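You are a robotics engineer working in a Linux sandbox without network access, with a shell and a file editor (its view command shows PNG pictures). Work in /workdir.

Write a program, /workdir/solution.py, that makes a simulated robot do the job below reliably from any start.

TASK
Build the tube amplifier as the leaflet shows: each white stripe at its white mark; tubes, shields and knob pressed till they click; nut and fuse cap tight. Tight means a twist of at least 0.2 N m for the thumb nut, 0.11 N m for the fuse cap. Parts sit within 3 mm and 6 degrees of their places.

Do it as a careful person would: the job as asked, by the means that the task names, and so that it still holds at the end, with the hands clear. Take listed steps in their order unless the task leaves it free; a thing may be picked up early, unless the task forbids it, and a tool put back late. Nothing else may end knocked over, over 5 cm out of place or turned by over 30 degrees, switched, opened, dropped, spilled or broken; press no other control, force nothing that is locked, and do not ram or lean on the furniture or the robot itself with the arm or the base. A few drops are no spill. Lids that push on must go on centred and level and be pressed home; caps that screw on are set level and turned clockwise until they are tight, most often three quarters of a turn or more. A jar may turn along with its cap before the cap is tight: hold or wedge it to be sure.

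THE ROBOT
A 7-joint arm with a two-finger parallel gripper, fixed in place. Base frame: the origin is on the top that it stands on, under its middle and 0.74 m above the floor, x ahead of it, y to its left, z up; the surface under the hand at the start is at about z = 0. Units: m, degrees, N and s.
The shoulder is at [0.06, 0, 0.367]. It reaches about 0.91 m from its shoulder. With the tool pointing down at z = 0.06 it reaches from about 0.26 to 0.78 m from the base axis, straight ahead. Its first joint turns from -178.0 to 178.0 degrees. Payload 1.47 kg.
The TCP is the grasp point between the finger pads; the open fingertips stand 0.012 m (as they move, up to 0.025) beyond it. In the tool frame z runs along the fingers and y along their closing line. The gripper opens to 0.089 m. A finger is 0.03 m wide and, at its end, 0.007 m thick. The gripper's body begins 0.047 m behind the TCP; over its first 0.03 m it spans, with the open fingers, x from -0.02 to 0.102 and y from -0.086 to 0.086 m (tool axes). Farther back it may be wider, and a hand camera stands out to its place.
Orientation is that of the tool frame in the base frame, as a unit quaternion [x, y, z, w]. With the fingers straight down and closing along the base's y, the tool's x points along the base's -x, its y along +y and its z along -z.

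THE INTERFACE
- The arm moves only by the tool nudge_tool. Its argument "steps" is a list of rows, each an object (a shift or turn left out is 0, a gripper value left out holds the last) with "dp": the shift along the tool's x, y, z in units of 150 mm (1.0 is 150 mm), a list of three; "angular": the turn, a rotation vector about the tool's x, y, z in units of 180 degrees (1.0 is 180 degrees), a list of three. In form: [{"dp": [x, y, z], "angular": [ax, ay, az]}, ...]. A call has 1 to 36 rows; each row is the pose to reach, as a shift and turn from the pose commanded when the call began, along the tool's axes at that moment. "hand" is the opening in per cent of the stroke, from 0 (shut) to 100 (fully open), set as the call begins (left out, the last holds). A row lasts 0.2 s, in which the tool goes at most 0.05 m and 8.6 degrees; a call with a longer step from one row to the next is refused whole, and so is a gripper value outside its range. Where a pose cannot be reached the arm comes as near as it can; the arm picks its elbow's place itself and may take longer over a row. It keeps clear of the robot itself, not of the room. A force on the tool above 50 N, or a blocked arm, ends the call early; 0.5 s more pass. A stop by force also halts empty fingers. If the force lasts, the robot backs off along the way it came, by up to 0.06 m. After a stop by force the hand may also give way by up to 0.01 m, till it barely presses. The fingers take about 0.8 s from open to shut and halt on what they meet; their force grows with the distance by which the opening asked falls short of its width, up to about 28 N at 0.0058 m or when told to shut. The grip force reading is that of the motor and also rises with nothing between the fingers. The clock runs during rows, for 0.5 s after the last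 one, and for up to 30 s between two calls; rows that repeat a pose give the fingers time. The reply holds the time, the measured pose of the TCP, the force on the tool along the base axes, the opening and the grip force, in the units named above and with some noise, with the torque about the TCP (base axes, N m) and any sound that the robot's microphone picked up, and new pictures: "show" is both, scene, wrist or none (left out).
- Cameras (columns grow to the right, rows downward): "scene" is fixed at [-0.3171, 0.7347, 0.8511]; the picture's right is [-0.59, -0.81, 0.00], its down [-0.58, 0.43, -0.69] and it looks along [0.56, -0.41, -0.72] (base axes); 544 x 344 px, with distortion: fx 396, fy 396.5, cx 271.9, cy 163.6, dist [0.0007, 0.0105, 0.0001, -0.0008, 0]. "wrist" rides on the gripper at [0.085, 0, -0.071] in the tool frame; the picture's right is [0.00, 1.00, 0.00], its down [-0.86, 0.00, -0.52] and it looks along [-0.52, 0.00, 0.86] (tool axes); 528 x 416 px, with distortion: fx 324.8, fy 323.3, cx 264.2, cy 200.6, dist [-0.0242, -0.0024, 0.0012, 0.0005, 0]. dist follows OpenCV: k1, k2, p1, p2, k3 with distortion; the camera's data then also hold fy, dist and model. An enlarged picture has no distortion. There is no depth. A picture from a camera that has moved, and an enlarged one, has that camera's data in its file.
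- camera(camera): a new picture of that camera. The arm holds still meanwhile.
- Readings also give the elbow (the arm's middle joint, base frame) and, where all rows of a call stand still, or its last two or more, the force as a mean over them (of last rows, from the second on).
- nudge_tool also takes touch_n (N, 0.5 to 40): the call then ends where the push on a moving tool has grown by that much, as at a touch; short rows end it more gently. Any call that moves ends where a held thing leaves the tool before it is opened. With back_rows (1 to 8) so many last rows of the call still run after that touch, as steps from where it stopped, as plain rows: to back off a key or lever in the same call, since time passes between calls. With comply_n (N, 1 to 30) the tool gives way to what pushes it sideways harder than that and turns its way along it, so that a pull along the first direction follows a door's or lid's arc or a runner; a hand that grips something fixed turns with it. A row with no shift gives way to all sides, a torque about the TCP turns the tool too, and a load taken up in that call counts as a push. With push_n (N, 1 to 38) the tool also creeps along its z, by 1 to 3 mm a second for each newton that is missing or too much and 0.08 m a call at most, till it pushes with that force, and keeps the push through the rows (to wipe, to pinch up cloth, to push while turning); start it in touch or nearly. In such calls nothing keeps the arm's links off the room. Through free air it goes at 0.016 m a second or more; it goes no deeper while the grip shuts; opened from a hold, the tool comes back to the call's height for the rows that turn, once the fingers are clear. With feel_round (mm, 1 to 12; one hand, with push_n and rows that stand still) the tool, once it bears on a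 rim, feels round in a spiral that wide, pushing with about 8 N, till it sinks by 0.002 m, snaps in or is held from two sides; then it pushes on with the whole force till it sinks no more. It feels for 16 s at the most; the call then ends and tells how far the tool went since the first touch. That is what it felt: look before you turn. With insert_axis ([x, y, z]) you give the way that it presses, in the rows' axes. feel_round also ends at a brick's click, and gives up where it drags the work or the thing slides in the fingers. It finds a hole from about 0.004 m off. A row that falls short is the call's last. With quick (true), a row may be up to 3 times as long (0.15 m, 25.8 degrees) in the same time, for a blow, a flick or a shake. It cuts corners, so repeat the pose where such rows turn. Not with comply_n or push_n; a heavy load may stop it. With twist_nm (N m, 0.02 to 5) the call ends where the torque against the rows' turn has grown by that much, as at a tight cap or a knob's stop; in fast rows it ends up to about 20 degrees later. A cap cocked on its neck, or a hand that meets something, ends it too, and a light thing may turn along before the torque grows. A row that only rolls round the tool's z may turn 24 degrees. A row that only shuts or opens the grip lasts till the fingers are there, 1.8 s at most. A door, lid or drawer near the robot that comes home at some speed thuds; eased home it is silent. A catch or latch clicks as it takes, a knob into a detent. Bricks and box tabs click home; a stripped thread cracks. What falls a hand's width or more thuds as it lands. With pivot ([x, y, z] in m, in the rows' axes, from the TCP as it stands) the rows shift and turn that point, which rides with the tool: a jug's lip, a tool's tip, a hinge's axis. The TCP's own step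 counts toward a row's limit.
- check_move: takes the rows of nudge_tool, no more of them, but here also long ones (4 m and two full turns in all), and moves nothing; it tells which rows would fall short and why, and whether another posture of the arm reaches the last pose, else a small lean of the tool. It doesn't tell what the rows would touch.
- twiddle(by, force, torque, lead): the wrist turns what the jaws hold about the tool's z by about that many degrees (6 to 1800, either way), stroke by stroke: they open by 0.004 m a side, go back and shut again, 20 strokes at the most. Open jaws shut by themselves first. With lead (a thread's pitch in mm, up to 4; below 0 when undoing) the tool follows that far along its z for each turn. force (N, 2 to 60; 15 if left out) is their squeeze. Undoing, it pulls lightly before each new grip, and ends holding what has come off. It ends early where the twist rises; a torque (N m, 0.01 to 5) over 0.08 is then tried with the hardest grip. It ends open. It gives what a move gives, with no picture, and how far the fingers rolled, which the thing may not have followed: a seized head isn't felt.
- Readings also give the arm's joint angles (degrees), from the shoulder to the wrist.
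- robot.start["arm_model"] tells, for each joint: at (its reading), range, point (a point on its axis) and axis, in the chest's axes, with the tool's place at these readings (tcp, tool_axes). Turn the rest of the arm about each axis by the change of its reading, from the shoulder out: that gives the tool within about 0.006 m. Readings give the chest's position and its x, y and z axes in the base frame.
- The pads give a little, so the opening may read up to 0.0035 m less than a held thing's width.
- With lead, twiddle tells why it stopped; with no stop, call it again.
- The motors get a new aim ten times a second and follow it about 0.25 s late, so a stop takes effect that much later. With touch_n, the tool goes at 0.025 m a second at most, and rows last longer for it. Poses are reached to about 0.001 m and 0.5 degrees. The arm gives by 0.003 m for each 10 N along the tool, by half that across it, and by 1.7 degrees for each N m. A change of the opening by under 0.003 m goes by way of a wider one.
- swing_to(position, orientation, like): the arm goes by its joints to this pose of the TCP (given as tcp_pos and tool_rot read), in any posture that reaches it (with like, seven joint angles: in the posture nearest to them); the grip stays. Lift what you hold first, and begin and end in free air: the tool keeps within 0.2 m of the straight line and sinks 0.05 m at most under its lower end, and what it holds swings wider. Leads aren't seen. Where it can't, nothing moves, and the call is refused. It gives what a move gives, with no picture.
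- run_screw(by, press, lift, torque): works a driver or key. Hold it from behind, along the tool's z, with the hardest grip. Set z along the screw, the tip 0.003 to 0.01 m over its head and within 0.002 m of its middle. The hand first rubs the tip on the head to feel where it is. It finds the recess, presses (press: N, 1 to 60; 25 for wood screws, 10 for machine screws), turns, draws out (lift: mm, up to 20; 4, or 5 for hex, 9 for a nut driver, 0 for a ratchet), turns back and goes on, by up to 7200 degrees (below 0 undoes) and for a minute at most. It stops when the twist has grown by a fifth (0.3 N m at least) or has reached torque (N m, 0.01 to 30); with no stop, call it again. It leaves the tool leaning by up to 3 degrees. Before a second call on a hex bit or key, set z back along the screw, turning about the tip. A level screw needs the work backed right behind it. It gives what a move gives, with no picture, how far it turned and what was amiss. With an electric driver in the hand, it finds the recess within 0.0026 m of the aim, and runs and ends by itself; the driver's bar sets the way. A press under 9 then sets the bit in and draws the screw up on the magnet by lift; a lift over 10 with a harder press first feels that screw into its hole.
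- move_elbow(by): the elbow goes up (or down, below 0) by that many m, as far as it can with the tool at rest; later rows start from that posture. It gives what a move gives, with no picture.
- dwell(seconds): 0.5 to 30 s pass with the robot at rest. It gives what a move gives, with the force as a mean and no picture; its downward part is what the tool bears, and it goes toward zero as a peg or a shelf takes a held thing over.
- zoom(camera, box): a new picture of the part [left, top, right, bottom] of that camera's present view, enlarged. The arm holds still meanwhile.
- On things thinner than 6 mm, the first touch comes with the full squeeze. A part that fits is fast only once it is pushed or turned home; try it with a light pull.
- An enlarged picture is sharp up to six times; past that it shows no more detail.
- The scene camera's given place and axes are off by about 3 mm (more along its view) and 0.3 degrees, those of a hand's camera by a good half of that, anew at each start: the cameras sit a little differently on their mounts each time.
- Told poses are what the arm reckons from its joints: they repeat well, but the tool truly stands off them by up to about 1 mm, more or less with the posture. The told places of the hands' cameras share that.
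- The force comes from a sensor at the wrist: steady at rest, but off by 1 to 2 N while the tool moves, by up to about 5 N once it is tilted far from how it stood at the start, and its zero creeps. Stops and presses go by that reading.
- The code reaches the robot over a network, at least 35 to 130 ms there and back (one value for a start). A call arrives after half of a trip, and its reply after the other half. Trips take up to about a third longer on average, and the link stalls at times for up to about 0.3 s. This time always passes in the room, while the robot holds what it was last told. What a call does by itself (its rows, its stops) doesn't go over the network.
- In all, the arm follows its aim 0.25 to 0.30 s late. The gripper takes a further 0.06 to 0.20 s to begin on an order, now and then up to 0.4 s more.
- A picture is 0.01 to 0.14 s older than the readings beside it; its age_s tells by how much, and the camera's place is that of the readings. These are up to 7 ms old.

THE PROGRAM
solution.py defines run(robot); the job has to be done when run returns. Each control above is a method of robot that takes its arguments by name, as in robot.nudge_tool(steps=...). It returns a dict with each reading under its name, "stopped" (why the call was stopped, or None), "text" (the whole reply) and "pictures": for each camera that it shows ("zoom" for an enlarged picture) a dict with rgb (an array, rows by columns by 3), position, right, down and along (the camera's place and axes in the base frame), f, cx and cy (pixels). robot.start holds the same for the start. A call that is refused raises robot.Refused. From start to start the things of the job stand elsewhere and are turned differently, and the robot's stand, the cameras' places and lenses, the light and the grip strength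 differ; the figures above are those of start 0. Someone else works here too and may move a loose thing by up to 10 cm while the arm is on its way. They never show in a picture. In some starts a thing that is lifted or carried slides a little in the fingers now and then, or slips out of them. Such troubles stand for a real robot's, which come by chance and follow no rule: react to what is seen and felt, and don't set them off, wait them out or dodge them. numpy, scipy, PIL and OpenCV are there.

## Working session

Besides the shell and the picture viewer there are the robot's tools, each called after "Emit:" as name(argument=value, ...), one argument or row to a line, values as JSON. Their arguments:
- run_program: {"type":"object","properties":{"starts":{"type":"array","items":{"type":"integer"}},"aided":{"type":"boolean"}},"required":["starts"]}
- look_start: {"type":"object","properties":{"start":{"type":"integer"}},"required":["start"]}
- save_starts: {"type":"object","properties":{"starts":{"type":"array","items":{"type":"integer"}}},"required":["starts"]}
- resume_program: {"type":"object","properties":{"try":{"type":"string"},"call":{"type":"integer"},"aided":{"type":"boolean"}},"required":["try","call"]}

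Start 0 reads:
time_s: 0.0
tcp_pos: [0.2859, 0.3756, 0.319]
tool_rot: [0.0, 1.0, 0.001, 0.001]
contact_force: [0.0, 0.0, 0.0]
moment: [0.0, 0.0, 0.0]
opening: 0.0889
finger_force: 0.0
joint angles: [52.8, -5.4, 5.9, 124.4, 0.6, 61.0, -121.5]
elbow: [0.0701, 0.0233, 0.6641]
chest position: [0.0001, -0.0, 0.3667]
chest axes: [[1.0, 0.0004, 0.0], [-0.0004, 1.0, 0.0], [0.0, 0.0, 1.0]]
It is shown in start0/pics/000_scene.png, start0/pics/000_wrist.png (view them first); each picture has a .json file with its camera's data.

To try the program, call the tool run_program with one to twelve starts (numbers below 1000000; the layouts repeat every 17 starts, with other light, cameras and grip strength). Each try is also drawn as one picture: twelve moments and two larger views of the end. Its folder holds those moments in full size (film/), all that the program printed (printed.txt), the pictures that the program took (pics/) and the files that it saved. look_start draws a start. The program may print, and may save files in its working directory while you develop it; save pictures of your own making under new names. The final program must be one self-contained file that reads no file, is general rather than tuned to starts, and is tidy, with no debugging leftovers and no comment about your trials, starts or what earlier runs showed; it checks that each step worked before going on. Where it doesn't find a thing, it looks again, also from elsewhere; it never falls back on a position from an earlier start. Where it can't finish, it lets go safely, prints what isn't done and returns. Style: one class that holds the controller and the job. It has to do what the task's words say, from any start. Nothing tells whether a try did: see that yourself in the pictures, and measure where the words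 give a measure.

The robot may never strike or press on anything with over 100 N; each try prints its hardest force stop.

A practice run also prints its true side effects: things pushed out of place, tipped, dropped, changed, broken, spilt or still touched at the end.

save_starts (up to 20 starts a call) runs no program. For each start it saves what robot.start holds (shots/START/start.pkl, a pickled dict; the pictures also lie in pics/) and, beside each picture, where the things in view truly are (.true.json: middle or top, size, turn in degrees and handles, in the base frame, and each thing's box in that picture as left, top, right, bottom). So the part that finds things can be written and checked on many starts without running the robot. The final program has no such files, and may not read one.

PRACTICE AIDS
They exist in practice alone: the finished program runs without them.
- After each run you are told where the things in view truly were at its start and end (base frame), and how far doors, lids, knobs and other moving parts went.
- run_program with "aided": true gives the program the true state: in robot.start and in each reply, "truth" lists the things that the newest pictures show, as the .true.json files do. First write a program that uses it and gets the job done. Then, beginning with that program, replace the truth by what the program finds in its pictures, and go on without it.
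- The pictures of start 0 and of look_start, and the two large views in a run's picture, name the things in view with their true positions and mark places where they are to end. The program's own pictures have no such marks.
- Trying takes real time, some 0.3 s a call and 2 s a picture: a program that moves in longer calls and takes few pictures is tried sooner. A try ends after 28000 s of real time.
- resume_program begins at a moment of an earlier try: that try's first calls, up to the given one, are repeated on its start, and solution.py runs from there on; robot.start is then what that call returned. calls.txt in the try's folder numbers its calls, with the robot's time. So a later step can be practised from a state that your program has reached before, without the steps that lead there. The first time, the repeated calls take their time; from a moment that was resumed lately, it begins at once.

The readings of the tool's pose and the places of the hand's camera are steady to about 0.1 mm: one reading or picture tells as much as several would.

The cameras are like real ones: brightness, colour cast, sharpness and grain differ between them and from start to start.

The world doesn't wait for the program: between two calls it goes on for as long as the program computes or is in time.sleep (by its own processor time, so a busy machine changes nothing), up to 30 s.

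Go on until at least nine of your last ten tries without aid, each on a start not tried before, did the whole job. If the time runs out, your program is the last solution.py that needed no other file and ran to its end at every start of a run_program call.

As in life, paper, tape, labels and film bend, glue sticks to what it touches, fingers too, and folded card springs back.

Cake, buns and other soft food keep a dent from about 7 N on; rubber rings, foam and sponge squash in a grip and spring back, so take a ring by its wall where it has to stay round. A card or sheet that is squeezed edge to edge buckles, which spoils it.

```bash
cd /workdir; ls -laR . | head -50; cat start0/pics/*.json; nproc; free -g; python3 -V
```

```text
.:
total 16
drwxr-xr-x  4 agent agent 4096 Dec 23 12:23 .
drwxr-xr-x 22 root  root  4096 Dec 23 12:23 ..
drwxr-xr-x  2 agent agent 4096 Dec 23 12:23 pics
drwxr-xr-x  3 agent agent 4096 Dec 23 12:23 start0

./pics:
total 8
drwxr-xr-x 2 agent agent 4096 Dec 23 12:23 .
drwxr-xr-x 4 agent agent 4096 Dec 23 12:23 ..

./start0:
total 12
drwxr-xr-x 3 agent agent 4096 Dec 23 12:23 .
drwxr-xr-x 4 agent agent 4096 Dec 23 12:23 ..
drwxr-xr-x 2 agent agent 4096 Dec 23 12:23 pics

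./start0/pics:
total 652
drwxr-xr-x 2 agent agent   4096 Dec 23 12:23 .
drwxr-xr-x 3 agent agent   4096 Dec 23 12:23 ..
-rw-r--r-- 1 agent agent    277 Jan  1  1970 000_scene.json
-rw-r--r-- 1 agent agent 292200 Jan  1  1970 000_scene.png
-rw-r--r-- 1 agent agent    275 Jan  1  1970 000_wrist.json
-rw-r--r-- 1 agent agent 353028 Jan  1  1970 000_wrist.png
{"position": [-0.3171, 0.7347, 0.8511], "right": [-0.5929, -0.8053, 0.0], "down": [-0.5815, 0.4282, -0.6918], "along": [0.557, -0.4102, -0.7221], "f": 396.0, "cx": 271.9, "cy": 163.6, "fy": 396.5, "dist": [0.0007, 0.0105, 0.0001, -0.0008, 0], "model": "radial", "age_s": 0.019}{"position": [0.1993, 0.3754, 0.3895], "right": [-0.0001, 1.0, 0.0004], "down": [0.8557, -0.0002, 0.5176], "along": [0.5176, 0.0004, -0.8557], "f": 324.8, "cx": 264.2, "cy": 200.6, "fy": 323.3, "dist": [-0.0242, -0.0024, 0.0012, 0.0005, 0], "model": "radial", "age_s": 0.035}2
               total        used        free      shared  buff/cache   available
Mem:               3           0           3           0           0           3
Swap:              0           0           0
Python 3.13.15
```

View /workdir/start0/pics/000_scene.png

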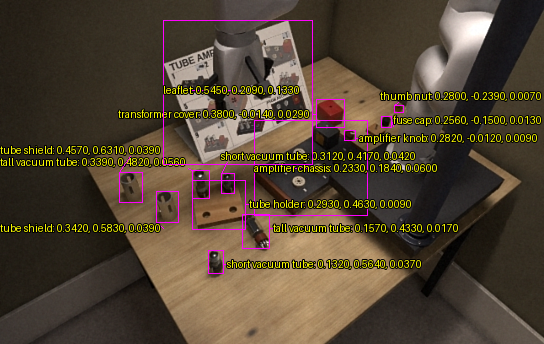

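View /workdir/start0/pics/000_wrist.png

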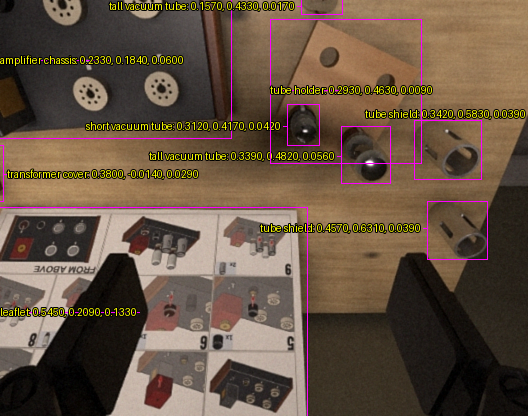

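Emit:
save_starts(
  starts=[0,1,2,3,4,5,6,7,8,9,10,11,12,13,14,15,16],
)

```text
shots/0: start.pkl, pics/000_scene.true.json, pics/000_wrist.true.json
shots/1: start.pkl, pics/000_scene.true.json, pics/000_wrist.true.json
shots/2: start.pkl, pics/000_scene.true.json, pics/000_wrist.true.json
shots/3: start.pkl, pics/000_scene.true.json, pics/000_wrist.true.json
shots/4: start.pkl, pics/000_scene.true.json, pics/000_wrist.true.json
shots/5: start.pkl, pics/000_scene.true.json, pics/000_wrist.true.json
shots/6: start.pkl, pics/000_scene.true.json, pics/000_wrist.true.json
shots/7: start.pkl, pics/000_scene.true.json, pics/000_wrist.true.json
shots/8: start.pkl, pics/000_scene.true.json, pics/000_wrist.true.json
shots/9: start.pkl, pics/000_scene.true.json, pics/000_wrist.true.json
shots/10: start.pkl, pics/000_scene.true.json, pics/000_wrist.true.json
shots/11: start.pkl, pics/000_scene.true.json, pics/000_wrist.true.json
shots/12: start.pkl, pics/000_scene.true.json, pics/000_wrist.true.json
shots/13: start.pkl, pics/000_scene.true.json, pics/000_wrist.true.json
shots/14: start.pkl, pics/000_scene.true.json, pics/000_wrist.true.json
shots/15: start.pkl, pics/000_scene.true.json, pics/000_wrist.true.json
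shots/16: start.pkl, pics/000_scene.true.json, pics/000_wrist.true.json
```

```bash
cd /workdir; ls -R shots/0; cat shots/0/pics/000_scene.true.json; echo; cat shots/0/pics/000_wrist.true.json; echo; python3 -c "
import pickle
d=pickle.load(open('shots/0/start.pkl','rb'))
for k,v in d.items():
    if k=='pictures':
        for c,p in v.items():
            print(c,{a:(b if a!='rgb' else b.shape) for a,b in p.items()})
    else: print(k,':',v)
"; pip list 2>/dev/null
```

```text
shots/0:
pics
start.pkl

shots/0/pics:
000_scene.json
000_scene.png
000_scene.true.json
000_wrist.json
000_wrist.png
000_wrist.true.json
{"time_s": 0.0, "things": [{"name": "amplifier chassis", "centre": [0.233, 0.184, 0.06], "size": [0.294, 0.164, 0.119], "yaw": -87.0, "tilt": 0, "foot_top_z": [0.0, 0.119], "box": [254, 120, 367, 215]}, {"name": "transformer cover", "centre": [0.38, -0.014, 0.029], "size": [0.056, 0.07, 0.058], "yaw": 85.0, "tilt": 0, "foot_top_z": [0.0, 0.058], "box": [316, 99, 344, 127]}, {"name": "tall vacuum tube", "centre": [0.339, 0.482, 0.056], "size": [0.036, 0.036, 0.101], "yaw": -97.0, "tilt": 0, "foot_top_z": [0.005, 0.106], "box": [192, 170, 209, 198]}, {"name": "tall vacuum tube", "centre": [0.157, 0.433, 0.017], "size": [0.036, 0.036, 0.101], "yaw": 83.0, "tilt": 90, "foot_top_z": [-0.005, 0.039], "box": [242, 214, 269, 248]}, {"name": "short vacuum tube", "centre": [0.312, 0.417, 0.042], "size": [0.031, 0.031, 0.073], "yaw": -87.0, "tilt": 0, "foot_top_z": [0.005, 0.078], "box": [221, 173, 234, 193]}, {"name": "short vacuum tube", "centre": [0.132, 0.564, 0.037], "size": [0.031, 0.031, 0.073], "yaw": -153.0, "tilt": 0, "foot_top_z": [0.0, 0.073], "box": [208, 250, 223, 273]}, {"name": "tube shield", "centre": [0.342, 0.583, 0.039], "size": [0.039, 0.039, 0.078],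 "yaw": 93.0, "tilt": 0, "foot_top_z": [0.0, 0.078], "box": [156, 191, 178, 222]}, {"name": "tube shield", "centre": [0.457, 0.631, 0.039], "size": [0.039, 0.039, 0.078], "yaw": -105.0, "tilt": 0, "foot_top_z": [0.0, 0.078], "box": [119, 172, 142, 202]}, {"name": "thumb nut", "centre": [0.28, -0.239, 0.007], "size": [0.027, 0.027, 0.014], "yaw": 95.0, "tilt": 0, "foot_top_z": [0.0, 0.014], "box": [394, 105, 403, 112]}, {"name": "fuse cap", "centre": [0.256, -0.15, 0.013], "size": [0.026, 0.026, 0.025], "yaw": -167.0, "tilt": 0, "foot_top_z": [0.0, 0.025], "box": [381, 116, 391, 127]}, {"name": "amplifier knob", "centre": [0.282, -0.012, 0.009], "size": [0.031, 0.031, 0.018], "yaw": 125.0, "tilt": 0, "foot_top_z": [0.0, 0.018], "box": [344, 130, 355, 140]}, {"name": "tube holder", "centre": [0.293, 0.463, 0.009], "size": [0.124, 0.124, 0.018], "yaw": -112.0, "tilt": 0, "foot_top_z": [0.0, 0.018], "box": [192, 180, 245, 229]}, {"name": "leaflet", "centre": [0.545, 0.209, 0.133], "size": [0.42, 0.193, 0.265], "yaw": -91.0, "tilt": 0, "foot_top_z": [0.0, 0.265], "box": [163, 20, 312, 164]}]}
{"time_s": 0.0, "things": [{"name": "amplifier chassis", "centre": [0.233, 0.184, 0.06], "size": [0.294, 0.164, 0.119], "yaw": -87.0, "tilt": 0, "foot_top_z": [0.0, 0.119], "box": [-13, -20, 231, 138]}, {"name": "transformer cover", "centre": [0.38, -0.014, 0.029], "size": [0.056, 0.07, 0.058], "yaw": 85.0, "tilt": 0, "foot_top_z": [0.0, 0.058], "box": [-13, 145, 3, 201]}, {"name": "tall vacuum tube", "centre": [0.339, 0.482, 0.056], "size": [0.036, 0.036, 0.101], "yaw": -97.0, "tilt": 0, "foot_top_z": [0.005, 0.106], "box": [341, 126, 390, 183]}, {"name": "tall vacuum tube", "centre": [0.157, 0.433, 0.017], "size": [0.036, 0.036, 0.101], "yaw": 83.0, "tilt": 90, "foot_top_z": [-0.005, 0.039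], "box": [301, -20, 342, 14]}, {"name": "short vacuum tube", "centre": [0.312, 0.417, 0.042], "size": [0.031, 0.031, 0.073], "yaw": -87.0, "tilt": 0, "foot_top_z": [0.005, 0.078], "box": [287, 104, 319, 145]}, {"name": "short vacuum tube", "centre": [0.132, 0.564, 0.037], "size": [0.031, 0.031, 0.073], "yaw": -153.0, "tilt": 0, "foot_top_z": [0.0, 0.073]}, {"name": "tube shield", "centre": [0.342, 0.583, 0.039], "size": [0.039, 0.039, 0.078], "yaw": 93.0, "tilt": 0, "foot_top_z": [0.0, 0.078], "box": [414, 120, 481, 179]}, {"name": "tube shield", "centre": [0.457, 0.631, 0.039], "size": [0.039, 0.039, 0.078], "yaw": -105.0, "tilt": 0, "foot_top_z": [0.0, 0.078], "box": [427, 201, 487, 259]}, {"name": "thumb nut", "centre": [0.28, -0.239, 0.007], "size": [0.027, 0.027, 0.014], "yaw": 95.0, "tilt": 0, "foot_top_z": [0.0, 0.014]}, {"name": "fuse cap", "centre": [0.256, -0.15, 0.013], "size": [0.026, 0.026, 0.025], "yaw": -167.0, "tilt": 0, "foot_top_z": [0.0, 0.025]}, {"name": "amplifier knob", "centre": [0.282, -0.012, 0.009], "size": [0.031, 0.031, 0.018], "yaw": 125.0, "tilt": 0, "foot_top_z": [0.0, 0.018]}, {"name": "tube holder", "centre": [0.293, 0.463, 0.009], "size": [0.124, 0.124, 0.018], "yaw": -112.0, "tilt": 0, "foot_top_z": [0.0, 0.018], "box": [270, 19, 421, 163]}, {"name": "leaflet", "centre": [0.545, 0.209, 0.133], "size": [0.42, 0.193, 0.265], "yaw": -91.0, "tilt": 0, "foot_top_z": [0.0, 0.265], "box": [-13, 207, 307, 422]}]}
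stopped : None
text : time_s: 0.0
tcp_pos: [0.2859, 0.3756, 0.319]
tool_rot: [0.0, 1.0, 0.001, 0.001]
contact_force: [0.0, 0.0, 0.0]
moment: [0.0, 0.0, 0.0]
opening: 0.0889
finger_force: 0.0
joint angles: [52.8, -5.4, 5.9, 124.4, 0.6, 61.0, -121.5]
elbow: [0.0701, 0.0233, 0.6641]
chest position: [0.0001, -0.0, 0.3667]
chest axes: [[1.0, 0.0004, 0.0], [-0.0004, 1.0, 0.0], [0.0, 0.0, 1.0]]
time_s : 0.0
tcp_pos : [0.2859, 0.3756, 0.319]
tool_rot : [0.0, 1.0, 0.001, 0.001]
contact_force : [0.0, 0.0, 0.0]
moment : [0.0, 0.0, 0.0]
opening : 0.0889
finger_force : 0.0
joint angles : [52.8, -5.4, 5.9, 124.4, 0.6, 61.0, -121.5]
elbow : [0.0701, 0.0233, 0.6641]
chest position : [0.0001, -0.0, 0.3667]
chest axes : [[1.0, 0.0004, 0.0], [-0.0004, 1.0, 0.0], [0.0, 0.0, 1.0]]
scene {'position': array([-0.3171,  0.7347,  0.8511]), 'right': array([-0.5929, -0.8053,  0.    ]), 'down': array([-0.5815,  0.4282, -0.6918]), 'along': array([ 0.557 , -0.4102, -0.7221]), 'f': 396.0, 'cx': 271.9, 'cy': 163.6, 'fy': 396.5, 'dist': array([ 0.0007,  0.0105,  0.0001, -0.0008,  0.    ]), 'model': 'radial', 'age_s': 0.019, 'rgb': (344, 544, 3)}
wrist {'position': array([0.1993, 0.3754, 0.3895]), 'right': array([-1.e-04,  1.e+00,  4.e-04]), 'down': array([ 8.557e-01, -2.000e-04,  5.176e-01]), 'along': array([ 5.176e-01,  4.000e-04, -8.557e-01]), 'f': 324.8, 'cx': 264.2, 'cy': 200.6, 'fy': 323.3, 'dist': array([-0.0242, -0.0024,  0.0012,  0.0005,  0.    ]), 'model': 'radial', 'age_s': 0.035, 'rgb': (416, 528, 3)}
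arm_model : {'at': [52.85, -5.43, 5.93, 124.36, 0.61, 60.96, -121.51], 'range': [[-175.0, 175.0], [-116.0, 118.0], [-175.0, 175.0], [-3.0, 181.0], [-175.0, 175.0], [-95.0, 178.0], [-175.0, 175.0]], 'point': [[0.06, 0.0, 0.0], [0.06, 0.0, 0.0], [0.0433, -0.0221, 0.2917], [0.0703, 0.0226, 0.2967], [0.2461, 0.3104, 0.1986], [0.2461, 0.3104, 0.1986], [0.2859, 0.3752, 0.1017]], 'axis': [[0.0, 0.0, 1.0], [-0.797, 0.6039, 0.0], [-0.0572, -0.0754, 0.9955], [-0.8549, 0.5187, -0.0098], [0.4579, 0.7456, -0.4842], [-0.8523, 0.5231, -0.0005], [0.0011, 0.0009, -1.0]], 'slides': [False, False, False, False, False, False, False], 'tcp': [0.2861, 0.3754, -0.0481], 'tool_axes': [[-1.0, 0.0005, -0.0011], [0.0005, 1.0, 0.0009], [0.0011, 0.0009, -1.0]]}
```

View /workdir/pics/scenes0.png

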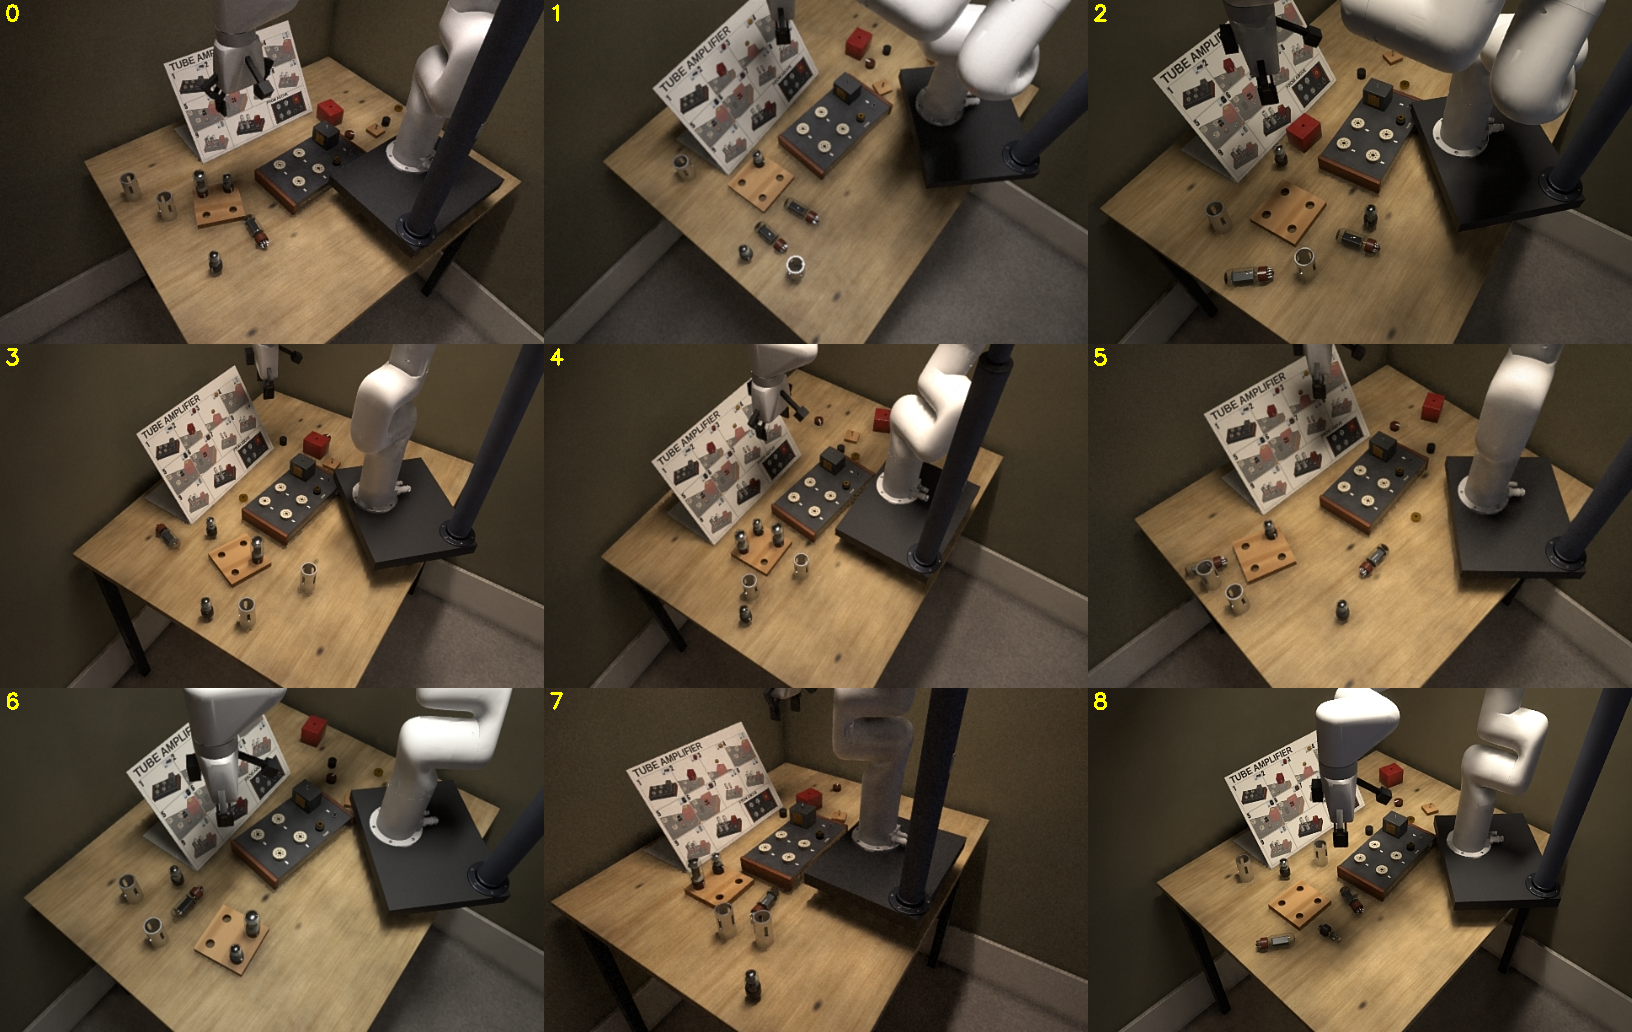

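View /workdir/pics/scenes1.png

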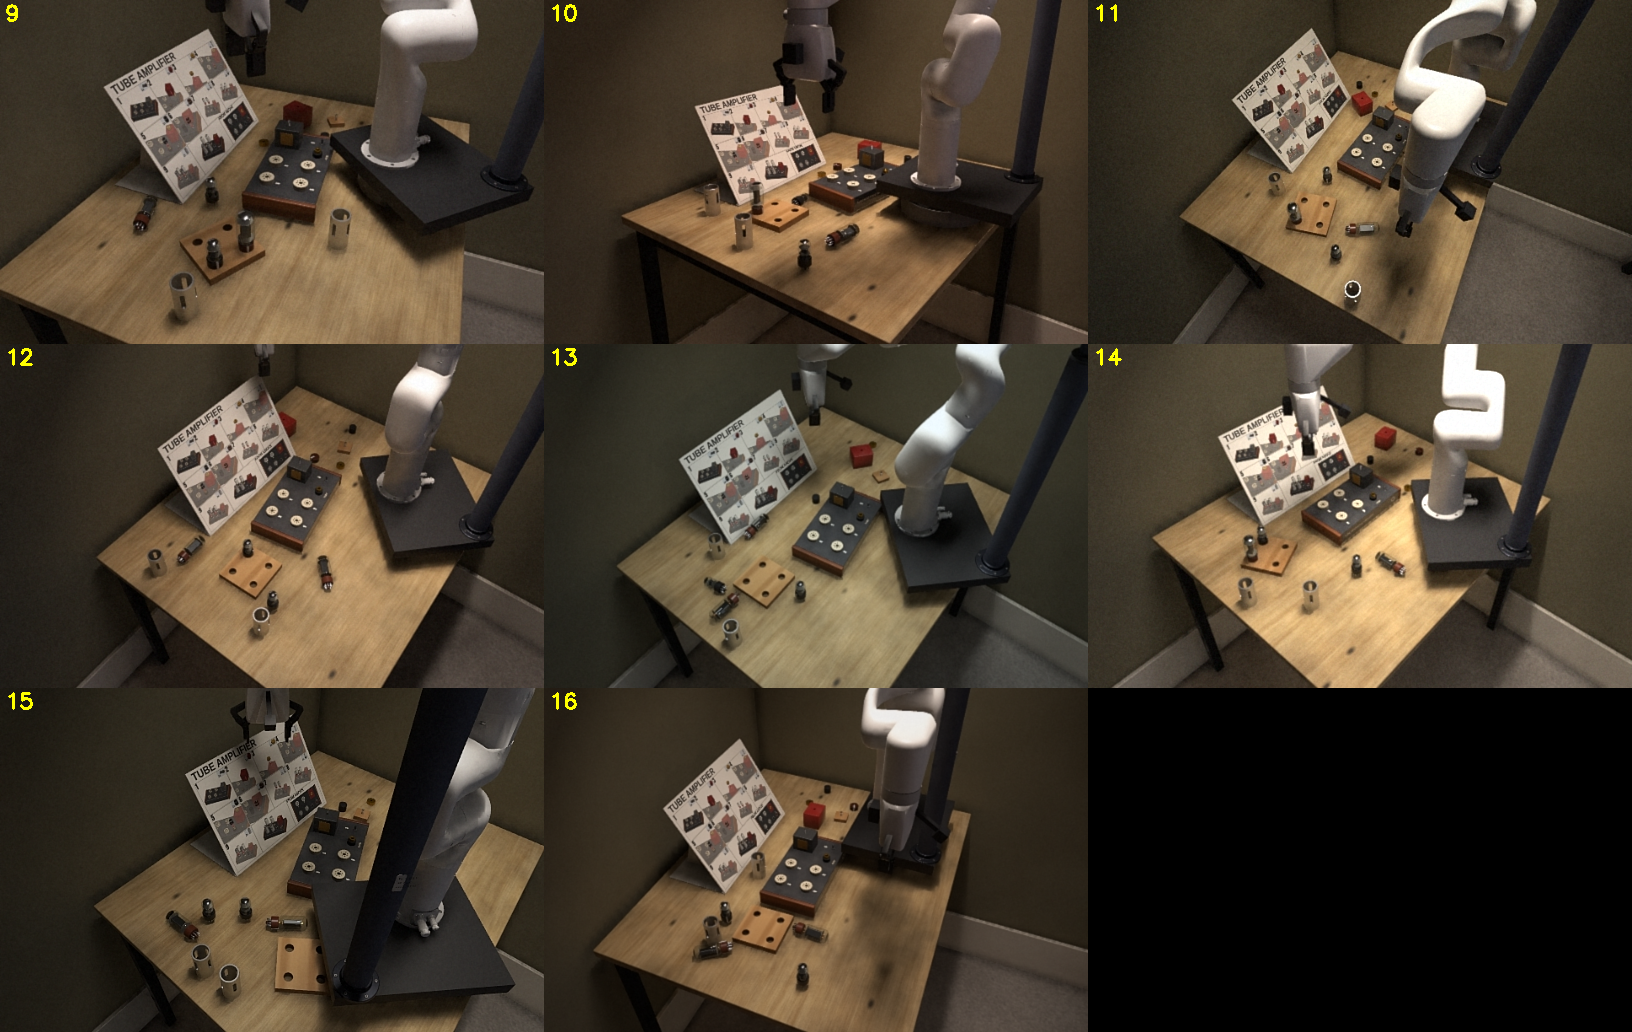

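View /workdir/pics/wrists0.png

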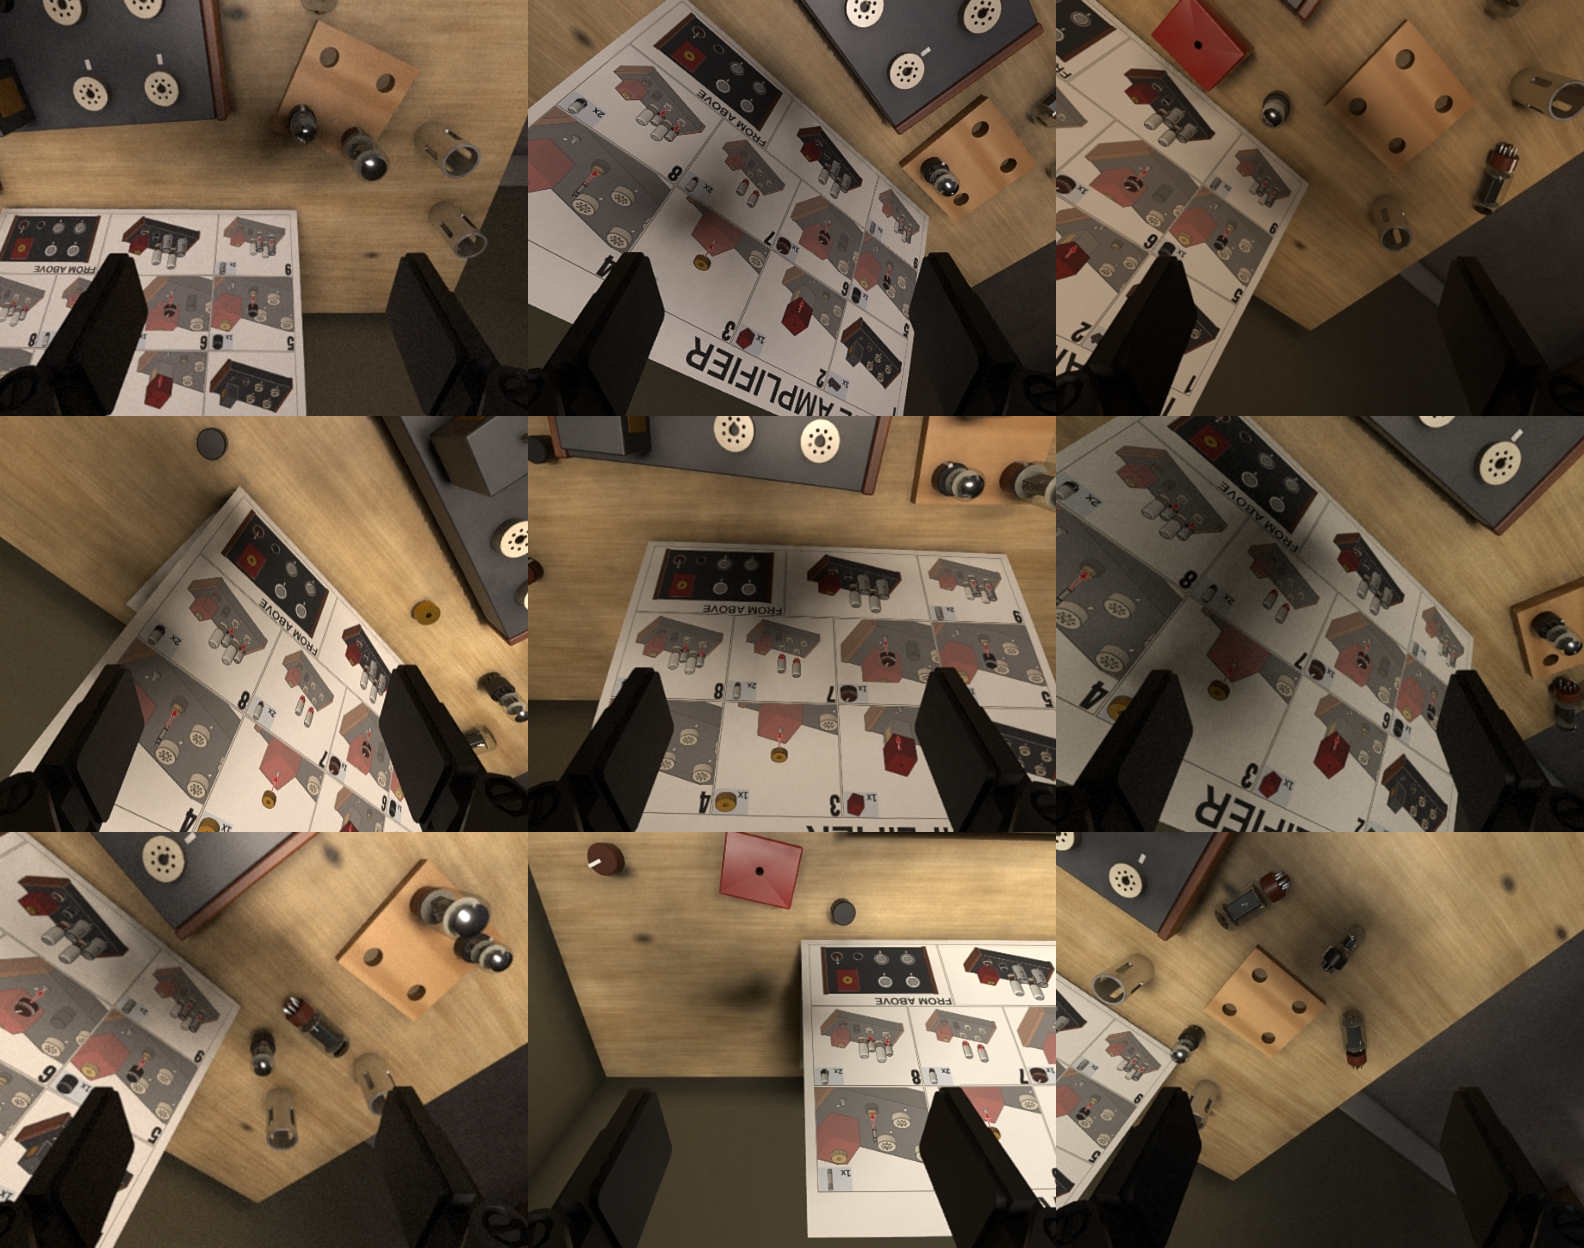

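```bash
cd /workdir; cat > solution.py <<'EOF'
import numpy as np, cv2, pickle
def run(robot):
    r = robot.zoom(camera='scene', box=[160,30,320,165])
    print(r['text'])
    print({k:v for k,v in r['pictures']['zoom'].items() if k!='rgb'}, r['pictures']['zoom']['rgb'].shape)
    for b in [[160,50,250,110],[230,20,320,80],[170,90,260,150],[230,70,320,130],[185,120,275,170],[250,115,370,215]]:
        r = robot.zoom(camera='scene', box=b)
    r = robot.zoom(camera='wrist', box=[270,80,420,200])
    print(r['text'])
    print({k:v for k,v in r['pictures']['zoom'].items() if k!='rgb'}, r['pictures']['zoom']['rgb'].shape)
    r = robot.zoom(camera='wrist', box=[40,40,200,130])
    print({k:v for k,v in r['pictures']['zoom'].items() if k!='rgb'}, r['pictures']['zoom']['rgb'].shape)
    r = robot.check_move(steps=[{'dp':[0,0,1.0]},{'dp':[-4,0,1.0]}])
    print(r)
    print([m for m in dir(robot)])
EOF
```

```text
(no output)
```

Emit:
run_program(
  starts=[0],
)

```text
start 0: the program ran to its end; ended at 2 s after 10 calls; force stops 0; side effects: none; picture: runs/002_start0/film.png
truly, at the start (base frame, m): amplifier chassis middle [0.233, 0.184, 0.06], turned -87.0 degrees; transformer cover middle [0.38, -0.014, 0.029], turned 85.0 degrees; tall vacuum tube middle [0.339, 0.482, 0.056], turned -97.0 degrees; tall vacuum tube middle [0.157, 0.433, 0.017], turned 83.0 degrees; short vacuum tube middle [0.312, 0.417, 0.042], turned -87.0 degrees; short vacuum tube middle [0.132, 0.564, 0.037], turned -153.0 degrees; tube shield middle [0.342, 0.583, 0.039], turned 93.0 degrees; tube shield middle [0.457, 0.631, 0.039], turned -105.0 degrees; thumb nut middle [0.28, -0.239, 0.007], turned 95.0 degrees; fuse cap middle [0.256, -0.15, 0.013],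 turned -167.0 degrees; amplifier knob middle [0.282, -0.012, 0.009], turned 125.0 degrees; tube holder middle [0.293, 0.463, 0.009], turned -112.0 degrees; leaflet middle [0.545, 0.209, 0.133], turned -91.0 degrees
truly, at the end (base frame, m): amplifier chassis middle [0.233, 0.184, 0.06], turned -87.0 degrees; transformer cover middle [0.38, -0.014, 0.029], turned 85.0 degrees; tall vacuum tube middle [0.339, 0.482, 0.056], turned -97.0 degrees; tall vacuum tube middle [0.157, 0.433, 0.017], turned 83.0 degrees; short vacuum tube middle [0.312, 0.417, 0.042], turned -87.0 degrees; short vacuum tube middle [0.132, 0.564, 0.037], turned -153.0 degrees; tube shield middle [0.342, 0.583, 0.039], turned 93.0 degrees; tube shield middle [0.457, 0.631, 0.039], turned -105.0 degrees; thumb nut middle [0.28, -0.239, 0.007], turned 95.0 degrees; fuse cap middle [0.256, -0.15, 0.013], turned -167.0 degrees; amplifier knob middle [0.282, -0.012, 0.009], turned 125.0 degrees; tube holder middle [0.293, 0.463, 0.009], turned -112.0 degrees; leaflet middle [0.545, 0.209, 0.133], turned -91.0 degrees
2.56 times; it has an f, cx and cy of its own
{'position': array([-0.3171,  0.7347,  0.8511]), 'right': array([-0.5929, -0.8053,  0.    ]), 'down': array([-0.5815,  0.4282, -0.6918]), 'along': array([ 0.557 , -0.4102, -0.7221]), 'f': 1014.5, 'cx': 353.4, 'cy': 341.8, 'age_s': 0.019} (346, 544, 3)
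3.43 times; it has an f, cx and cy of its own
{'position': array([0.1995, 0.3754, 0.3895]), 'right': array([4.e-04, 1.e+00, 4.e-04]), 'down': array([ 8.556e-01, -6.000e-04,  5.177e-01]), 'along': array([ 5.177e-01,  2.000e-04, -8.557e-01]), 'f': 1114.7, 'cx': -16.0, 'cy': 420.5, 'age_s': 0.045} (419, 528, 3)
{'position': array([0.1994, 0.3754, 0.3895]), 'right': array([3.e-04, 1.e+00, 4.e-04]), 'down': array([ 8.557e-01, -5.000e-04,  5.176e-01]), 'along': array([ 5.176e-01,  2.000e-04, -8.557e-01]), 'f': 1039.9, 'cx': 734.0, 'cy': 587.6, 'age_s': 0.051} (419, 528, 3)
{'stopped': None, 'text': 'would fall short: row 2 (row 2: the arm is stretched; short by 0.208 m and 0.0 degrees; no clear posture reaches the last pose from here)', 'would fall short': 'row 2 (row 2: the arm is stretched; short by 0.208 m and 0.0 degrees; no clear posture reaches the last pose from here)', 'pictures': {}}
['Refused', '__class__', '__delattr__', '__dict__', '__dir__', '__doc__', '__eq__', '__firstlineno__', '__format__', '__ge__', '__getattr__', '__getattribute__', '__getstate__', '__gt__', '__hash__', '__init__', '__init_subclass__', '__le__', '__lt__', '__module__', '__ne__', '__new__', '__reduce__', '__reduce_ex__', '__repr__', '__setattr__', '__sizeof__', '__static_attributes__', '__str__', '__subclasshook__', '__weakref__', '_answer', '_n', 'start']
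```

```bash
cd /workdir; ls -R runs/002_start0; cat runs/002_start0/calls.txt; python3 -c "
import cv2,glob,numpy as np
fs=sorted(glob.glob('runs/002_start0/pics/*zoom*.png'))
ims=[cv2.imread(f) for f in fs]
print([i.shape for i in ims])
ims=[cv2.copyMakeBorder(i,0,420-i.shape[0],0,544-i.shape[1],0) for i in ims]
cv2.imwrite('pics/a.png',np.vstack([np.hstack(ims[i*3:i*3+3]) for i in range(3)]))
"
```

```text
runs/002_start0:
calls.txt
film
film.png
pics
printed.txt
solution.py

runs/002_start0/film:
00_0s.png
01_0s.png
02_0s.png
03_0s.png
04_0s.png
05_0s.png
06_2s.png
07_2s.png
08_2s.png
09_2s.png
10_2s.png
11_2s.png

runs/002_start0/pics:
000_scene.json
000_scene.png
000_wrist.json
000_wrist.png
001_zoom.json
001_zoom.png
002_zoom.json
002_zoom.png
003_zoom.json
003_zoom.png
004_zoom.json
004_zoom.png
005_zoom.json
005_zoom.png
006_zoom.json
006_zoom.png
007_zoom.json
007_zoom.png
008_zoom.json
008_zoom.png
009_zoom.json
009_zoom.png
1 0.1 s zoom
2 0.2 s zoom
3 0.4 s zoom
4 0.6 s zoom
5 0.8 s zoom
6 0.9 s zoom
7 1.1 s zoom
8 1.2 s zoom
9 1.4 s zoom
10 1.5 s check_move
[(346, 544, 3), (346, 544, 3), (346, 544, 3), (346, 544, 3), (346, 544, 3), (346, 544, 3), (346, 544, 3), (419, 528, 3), (419, 528, 3)]
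```

View /workdir/pics/a.png

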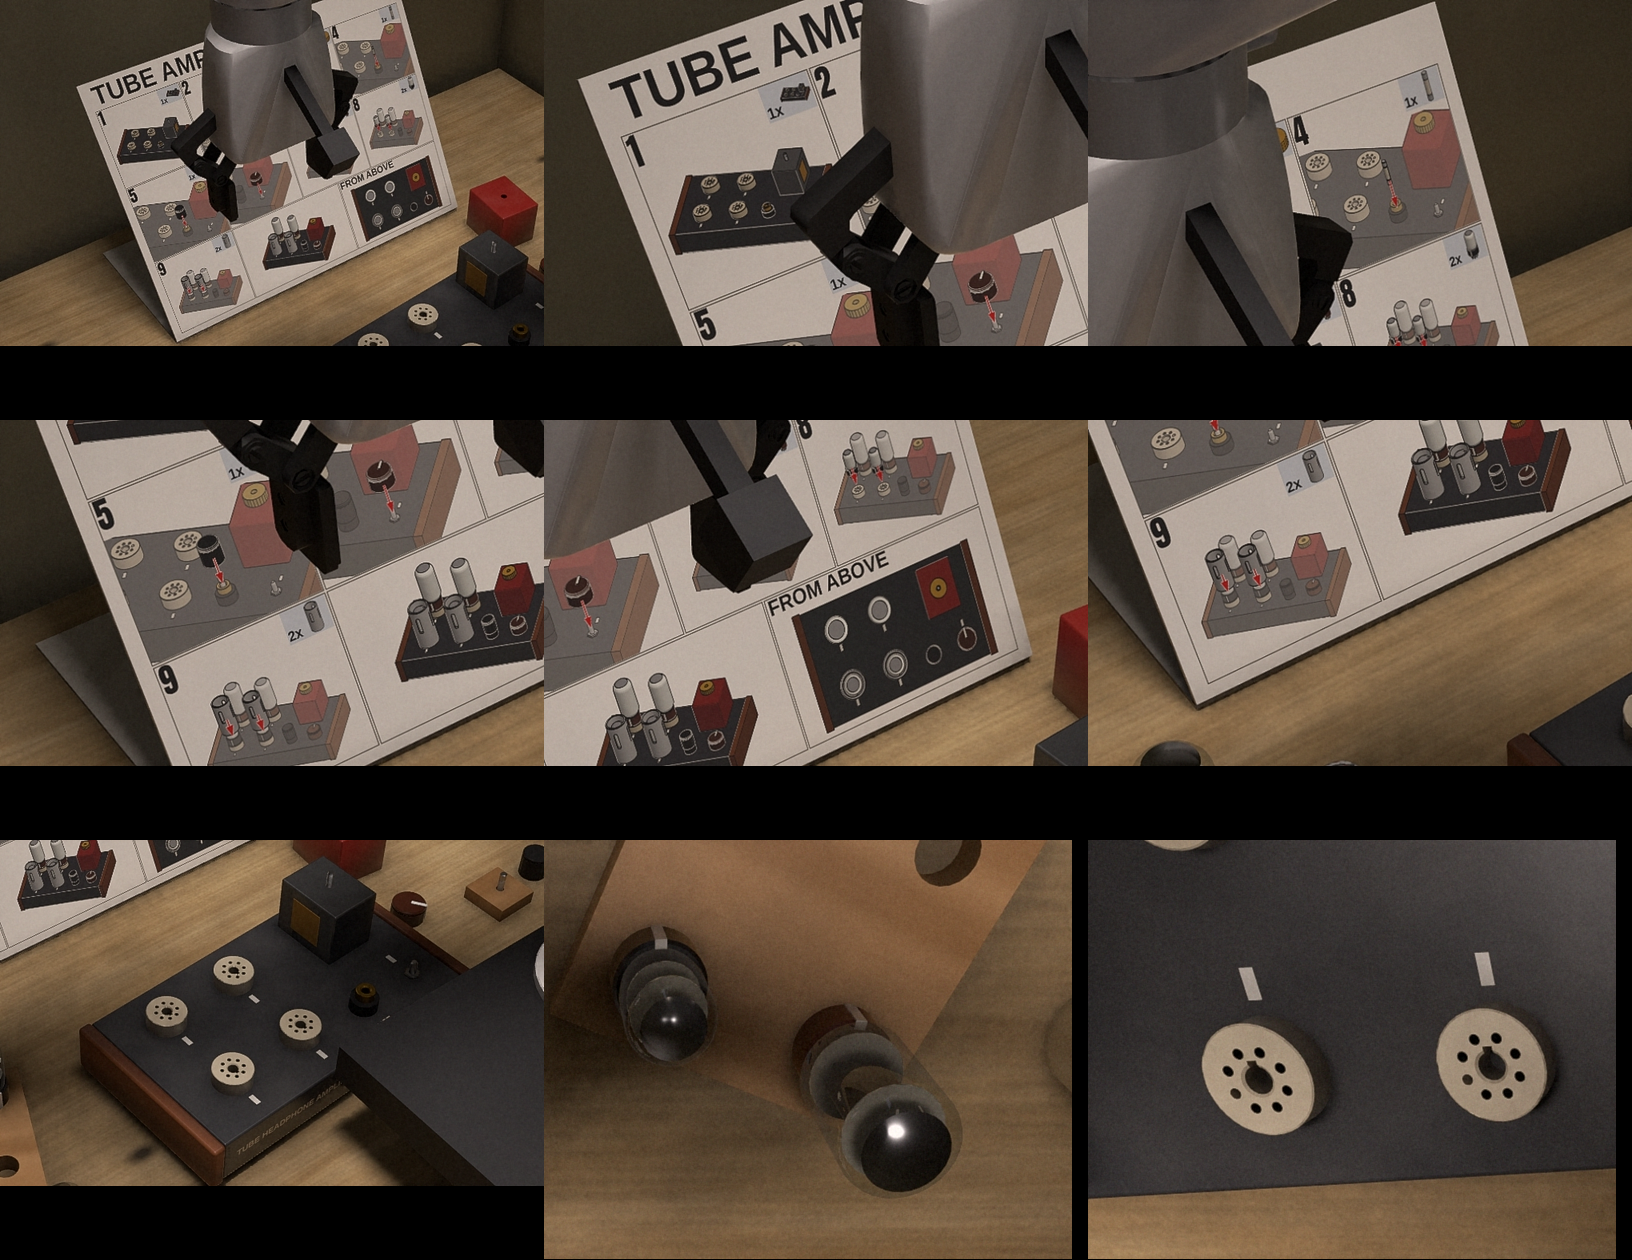

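```bash
mkdir -p /workdir/dev; cd /workdir; cat > dev/lib0.py <<'EOF'
import numpy as np, cv2, pickle, json
from scipy.spatial.transform import Rotation as Rot
def down(psi, tilt=0):
    a=np.radians(psi); x=np.array([np.cos(a),np.sin(a),0]); z=np.array([0,0,-1.]); 
    R=np.column_stack([x,np.cross(z,x),z])
    return R@Rot.from_rotvec([0,np.radians(tilt),0]).as_matrix()
class Arm:
    def __init__(s,robot):
        s.r=robot; s.truth={}; s.upd(robot.start)
    def upd(s,r):
        s.last=r
        if 'tcp_pos' in r:
            s.p=np.array(r['tcp_pos']); s.R=Rot.from_quat(r['tool_rot']).as_matrix(); s.q=np.array(r['joint angles'])
        return r
    def rows(s,p,R,step=0.04,astep=8):
        dp=s.R.T@(np.array(p)-s.p); rv=Rot.from_matrix(s.R.T@R).as_rotvec()
        n=max(1,int(np.ceil(max(np.linalg.norm(dp)/step,np.degrees(np.linalg.norm(rv))/astep))))
        return [{'dp':(dp*(i+1)/n/.15).tolist(),'angular':(rv*(i+1)/n/np.pi).tolist()} for i in range(n)]
    def go(s,p,R=None,step=0.04,**k):
        R=s.R if R is None else R
        rows=s.rows(p,R,step)
        while len(rows)>36:
            r=s.upd(s.r.nudge_tool(steps=rows[:36],**k))
            if r['stopped']: return r
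            rows=s.rows(p,R,step)
        return s.upd(s.r.nudge_tool(steps=rows,**k))
    def swing(s,p,R):
        b=np.degrees(np.arctan2(p[1],p[0]-.06)); psi=np.degrees(np.arctan2(R[1,0],R[0,0]))
        like=[b,0,0,100,0,80,float(np.clip((b-psi+180)%360-180,-170,170))]
        return s.upd(s.r.swing_to(position=list(map(float,p)),orientation=Rot.from_matrix(R).as_quat().tolist(),like=like))
    def pic(s):
        s.w=s.r.camera(camera='wrist')['pictures']['wrist']; return s.w
    def px(s,P):
        c=s.p+s.R@np.array([.085,0,-.071]); d=s.R.T@(np.array(P)-c)
        z=d@[-.5176,0,.8557]
        return np.array([264.2+324.8*d[1]/z,200.6+323.3*(d@[-.8557,0,-.5176])/z]),z
    def zoom(s,P,size):
        u,z=s.px(P); h=max(size/2*324/z,33)
        return s.r.zoom(camera='wrist',box=[float(u[0]-h*1.26),float(u[1]-h),float(u[0]+h*1.26),float(u[1]+h)])
    def view(s,P,psi,dist,tilt=0):
        R=down(psi,tilt); p=np.array(P)-R@(np.array([.085,0,-.071])+dist*np.array([-.5176,0,.8557]))
        return p,R
    def brief(s):
        r=s.last
        return 't%.1f p%s F%s M%s o%.4f ff%.1f q%s %s %s'%(r['time_s'],np.round(s.p,4),r['contact_force'],r['moment'],r['opening'],r['finger_force'],s.q,r['stopped'],{k:v for k,v in r.items() if k not in ('time_s','tcp_pos','tool_rot','contact_force','moment','opening','finger_force','joint angles','elbow','chest position','chest axes','text','pictures','stopped','truth')})
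EOF
cat > dev/e1.py <<'EOF'
def run(robot):
    a=Arm(robot)
    print(robot.start['truth'] if 'truth' in robot.start else None)
    T=dict(ch=[0.325,-0.098,0.045],cover=[0.142,-0.408,0.029],tall=[0.332,0.144,0.017],short=[0.403,0.285,0.037],shield=[0.641,0.263,0.039],nut=[0.219,0.007,0.007],cap=[0.159,-0.246,0.013],knob=[0.263,-0.343,0.009],hold=[0.607,0.124,0.018])
    # leaflet
    L=np.array([0.554,-0.216,0.14])
    p,R=a.view(L,137,0.36,-20)
    a.go([0.4,-0.1,0.38]); print(a.brief())
    try:
        a.swing(p,R); print(a.brief())
    except Exception as e: print(e)
    a.pic()
    for b in [[60,40,270,206],[250,40,460,206],[60,190,270,356],[250,190,460,356]]: robot.zoom(camera='wrist',box=b)
    def look(P,psi,dist,size,tilt=0):
        p,R=a.view(P,psi,dist,tilt)
        try:
            a.go([a.p[0],a.p[1],max(a.p[2],0.22)])
            a.swing([p[0],p[1],max(p[2],0.22)],R); a.go(p,R); print(a.brief())
        except Exception as e: print(e); return
        a.pic(); a.zoom(P,size)
    look(T['tall'],0,0.2,0.12)
    look(T['tall'],90,0.2,0.12)
    look(T['short'],-19,0.22,0.1,-15)
    look(T['shield'],80,0.22,0.1,-15)
    look(T['hold'],70,0.24,0.16)
    look(T['knob'],-90,0.2,0.06)
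    look(T['cover'],-90,0.22,0.11)
    look([0.18,-0.25,0.01],-70,0.24,0.16)
    look(T['nut'],10,0.24,0.06)
    look(T['ch'],54,0.35,0.3)
    print(a.last['text'])
EOF
cat dev/lib0.py dev/e1.py > solution.py
cat > dev/mont.py <<'EOF'
import cv2,glob,sys,numpy as np,os
def mont(fs,out='/workdir/pics/a.png',cols=3,scale=1.0,labels=None):
    ims=[cv2.imread(f) if isinstance(f,str) else np.ascontiguousarray(f) for f in fs]
    H=max(i.shape[0] for i in ims);W=max(i.shape[1] for i in ims)
    o=[]
    for k,(f,i) in enumerate(zip(fs,ims)):
        i=cv2.copyMakeBorder(i,0,H-i.shape[0],0,W-i.shape[1],0)
        if scale!=1: i=cv2.resize(i,None,fx=scale,fy=scale,interpolation=cv2.INTER_AREA)
        t=labels[k] if labels else (os.path.basename(f)[:-4] if isinstance(f,str) else '')
        cv2.putText(i,str(t),(3,14),0,0.45,(0,255,255),1); o.append(i)
    while len(o)%cols:o.append(o[0]*0)
    cv2.imwrite(out,np.vstack([np.hstack(o[i:i+cols]) for i in range(0,len(o),cols)]))
if __name__=='__main__':
    run=glob.glob('/workdir/runs/%s_*'%sys.argv[1])[0]
    ids=[]
    for t in sys.argv[2].split(','):
        if '-' in t: a,b=t.split('-'); ids+=range(int(a),int(b)+1)
        else: ids.append(int(t))
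    fs=[f for i in ids for f in sorted(glob.glob(run+'/pics/%03d_*.png'%i))]
    mont(fs,cols=int(sys.argv[3]) if len(sys.argv)>3 else 3,scale=float(sys.argv[4]) if len(sys.argv)>4 else 1)
EOF
```

```text
(no output)
```

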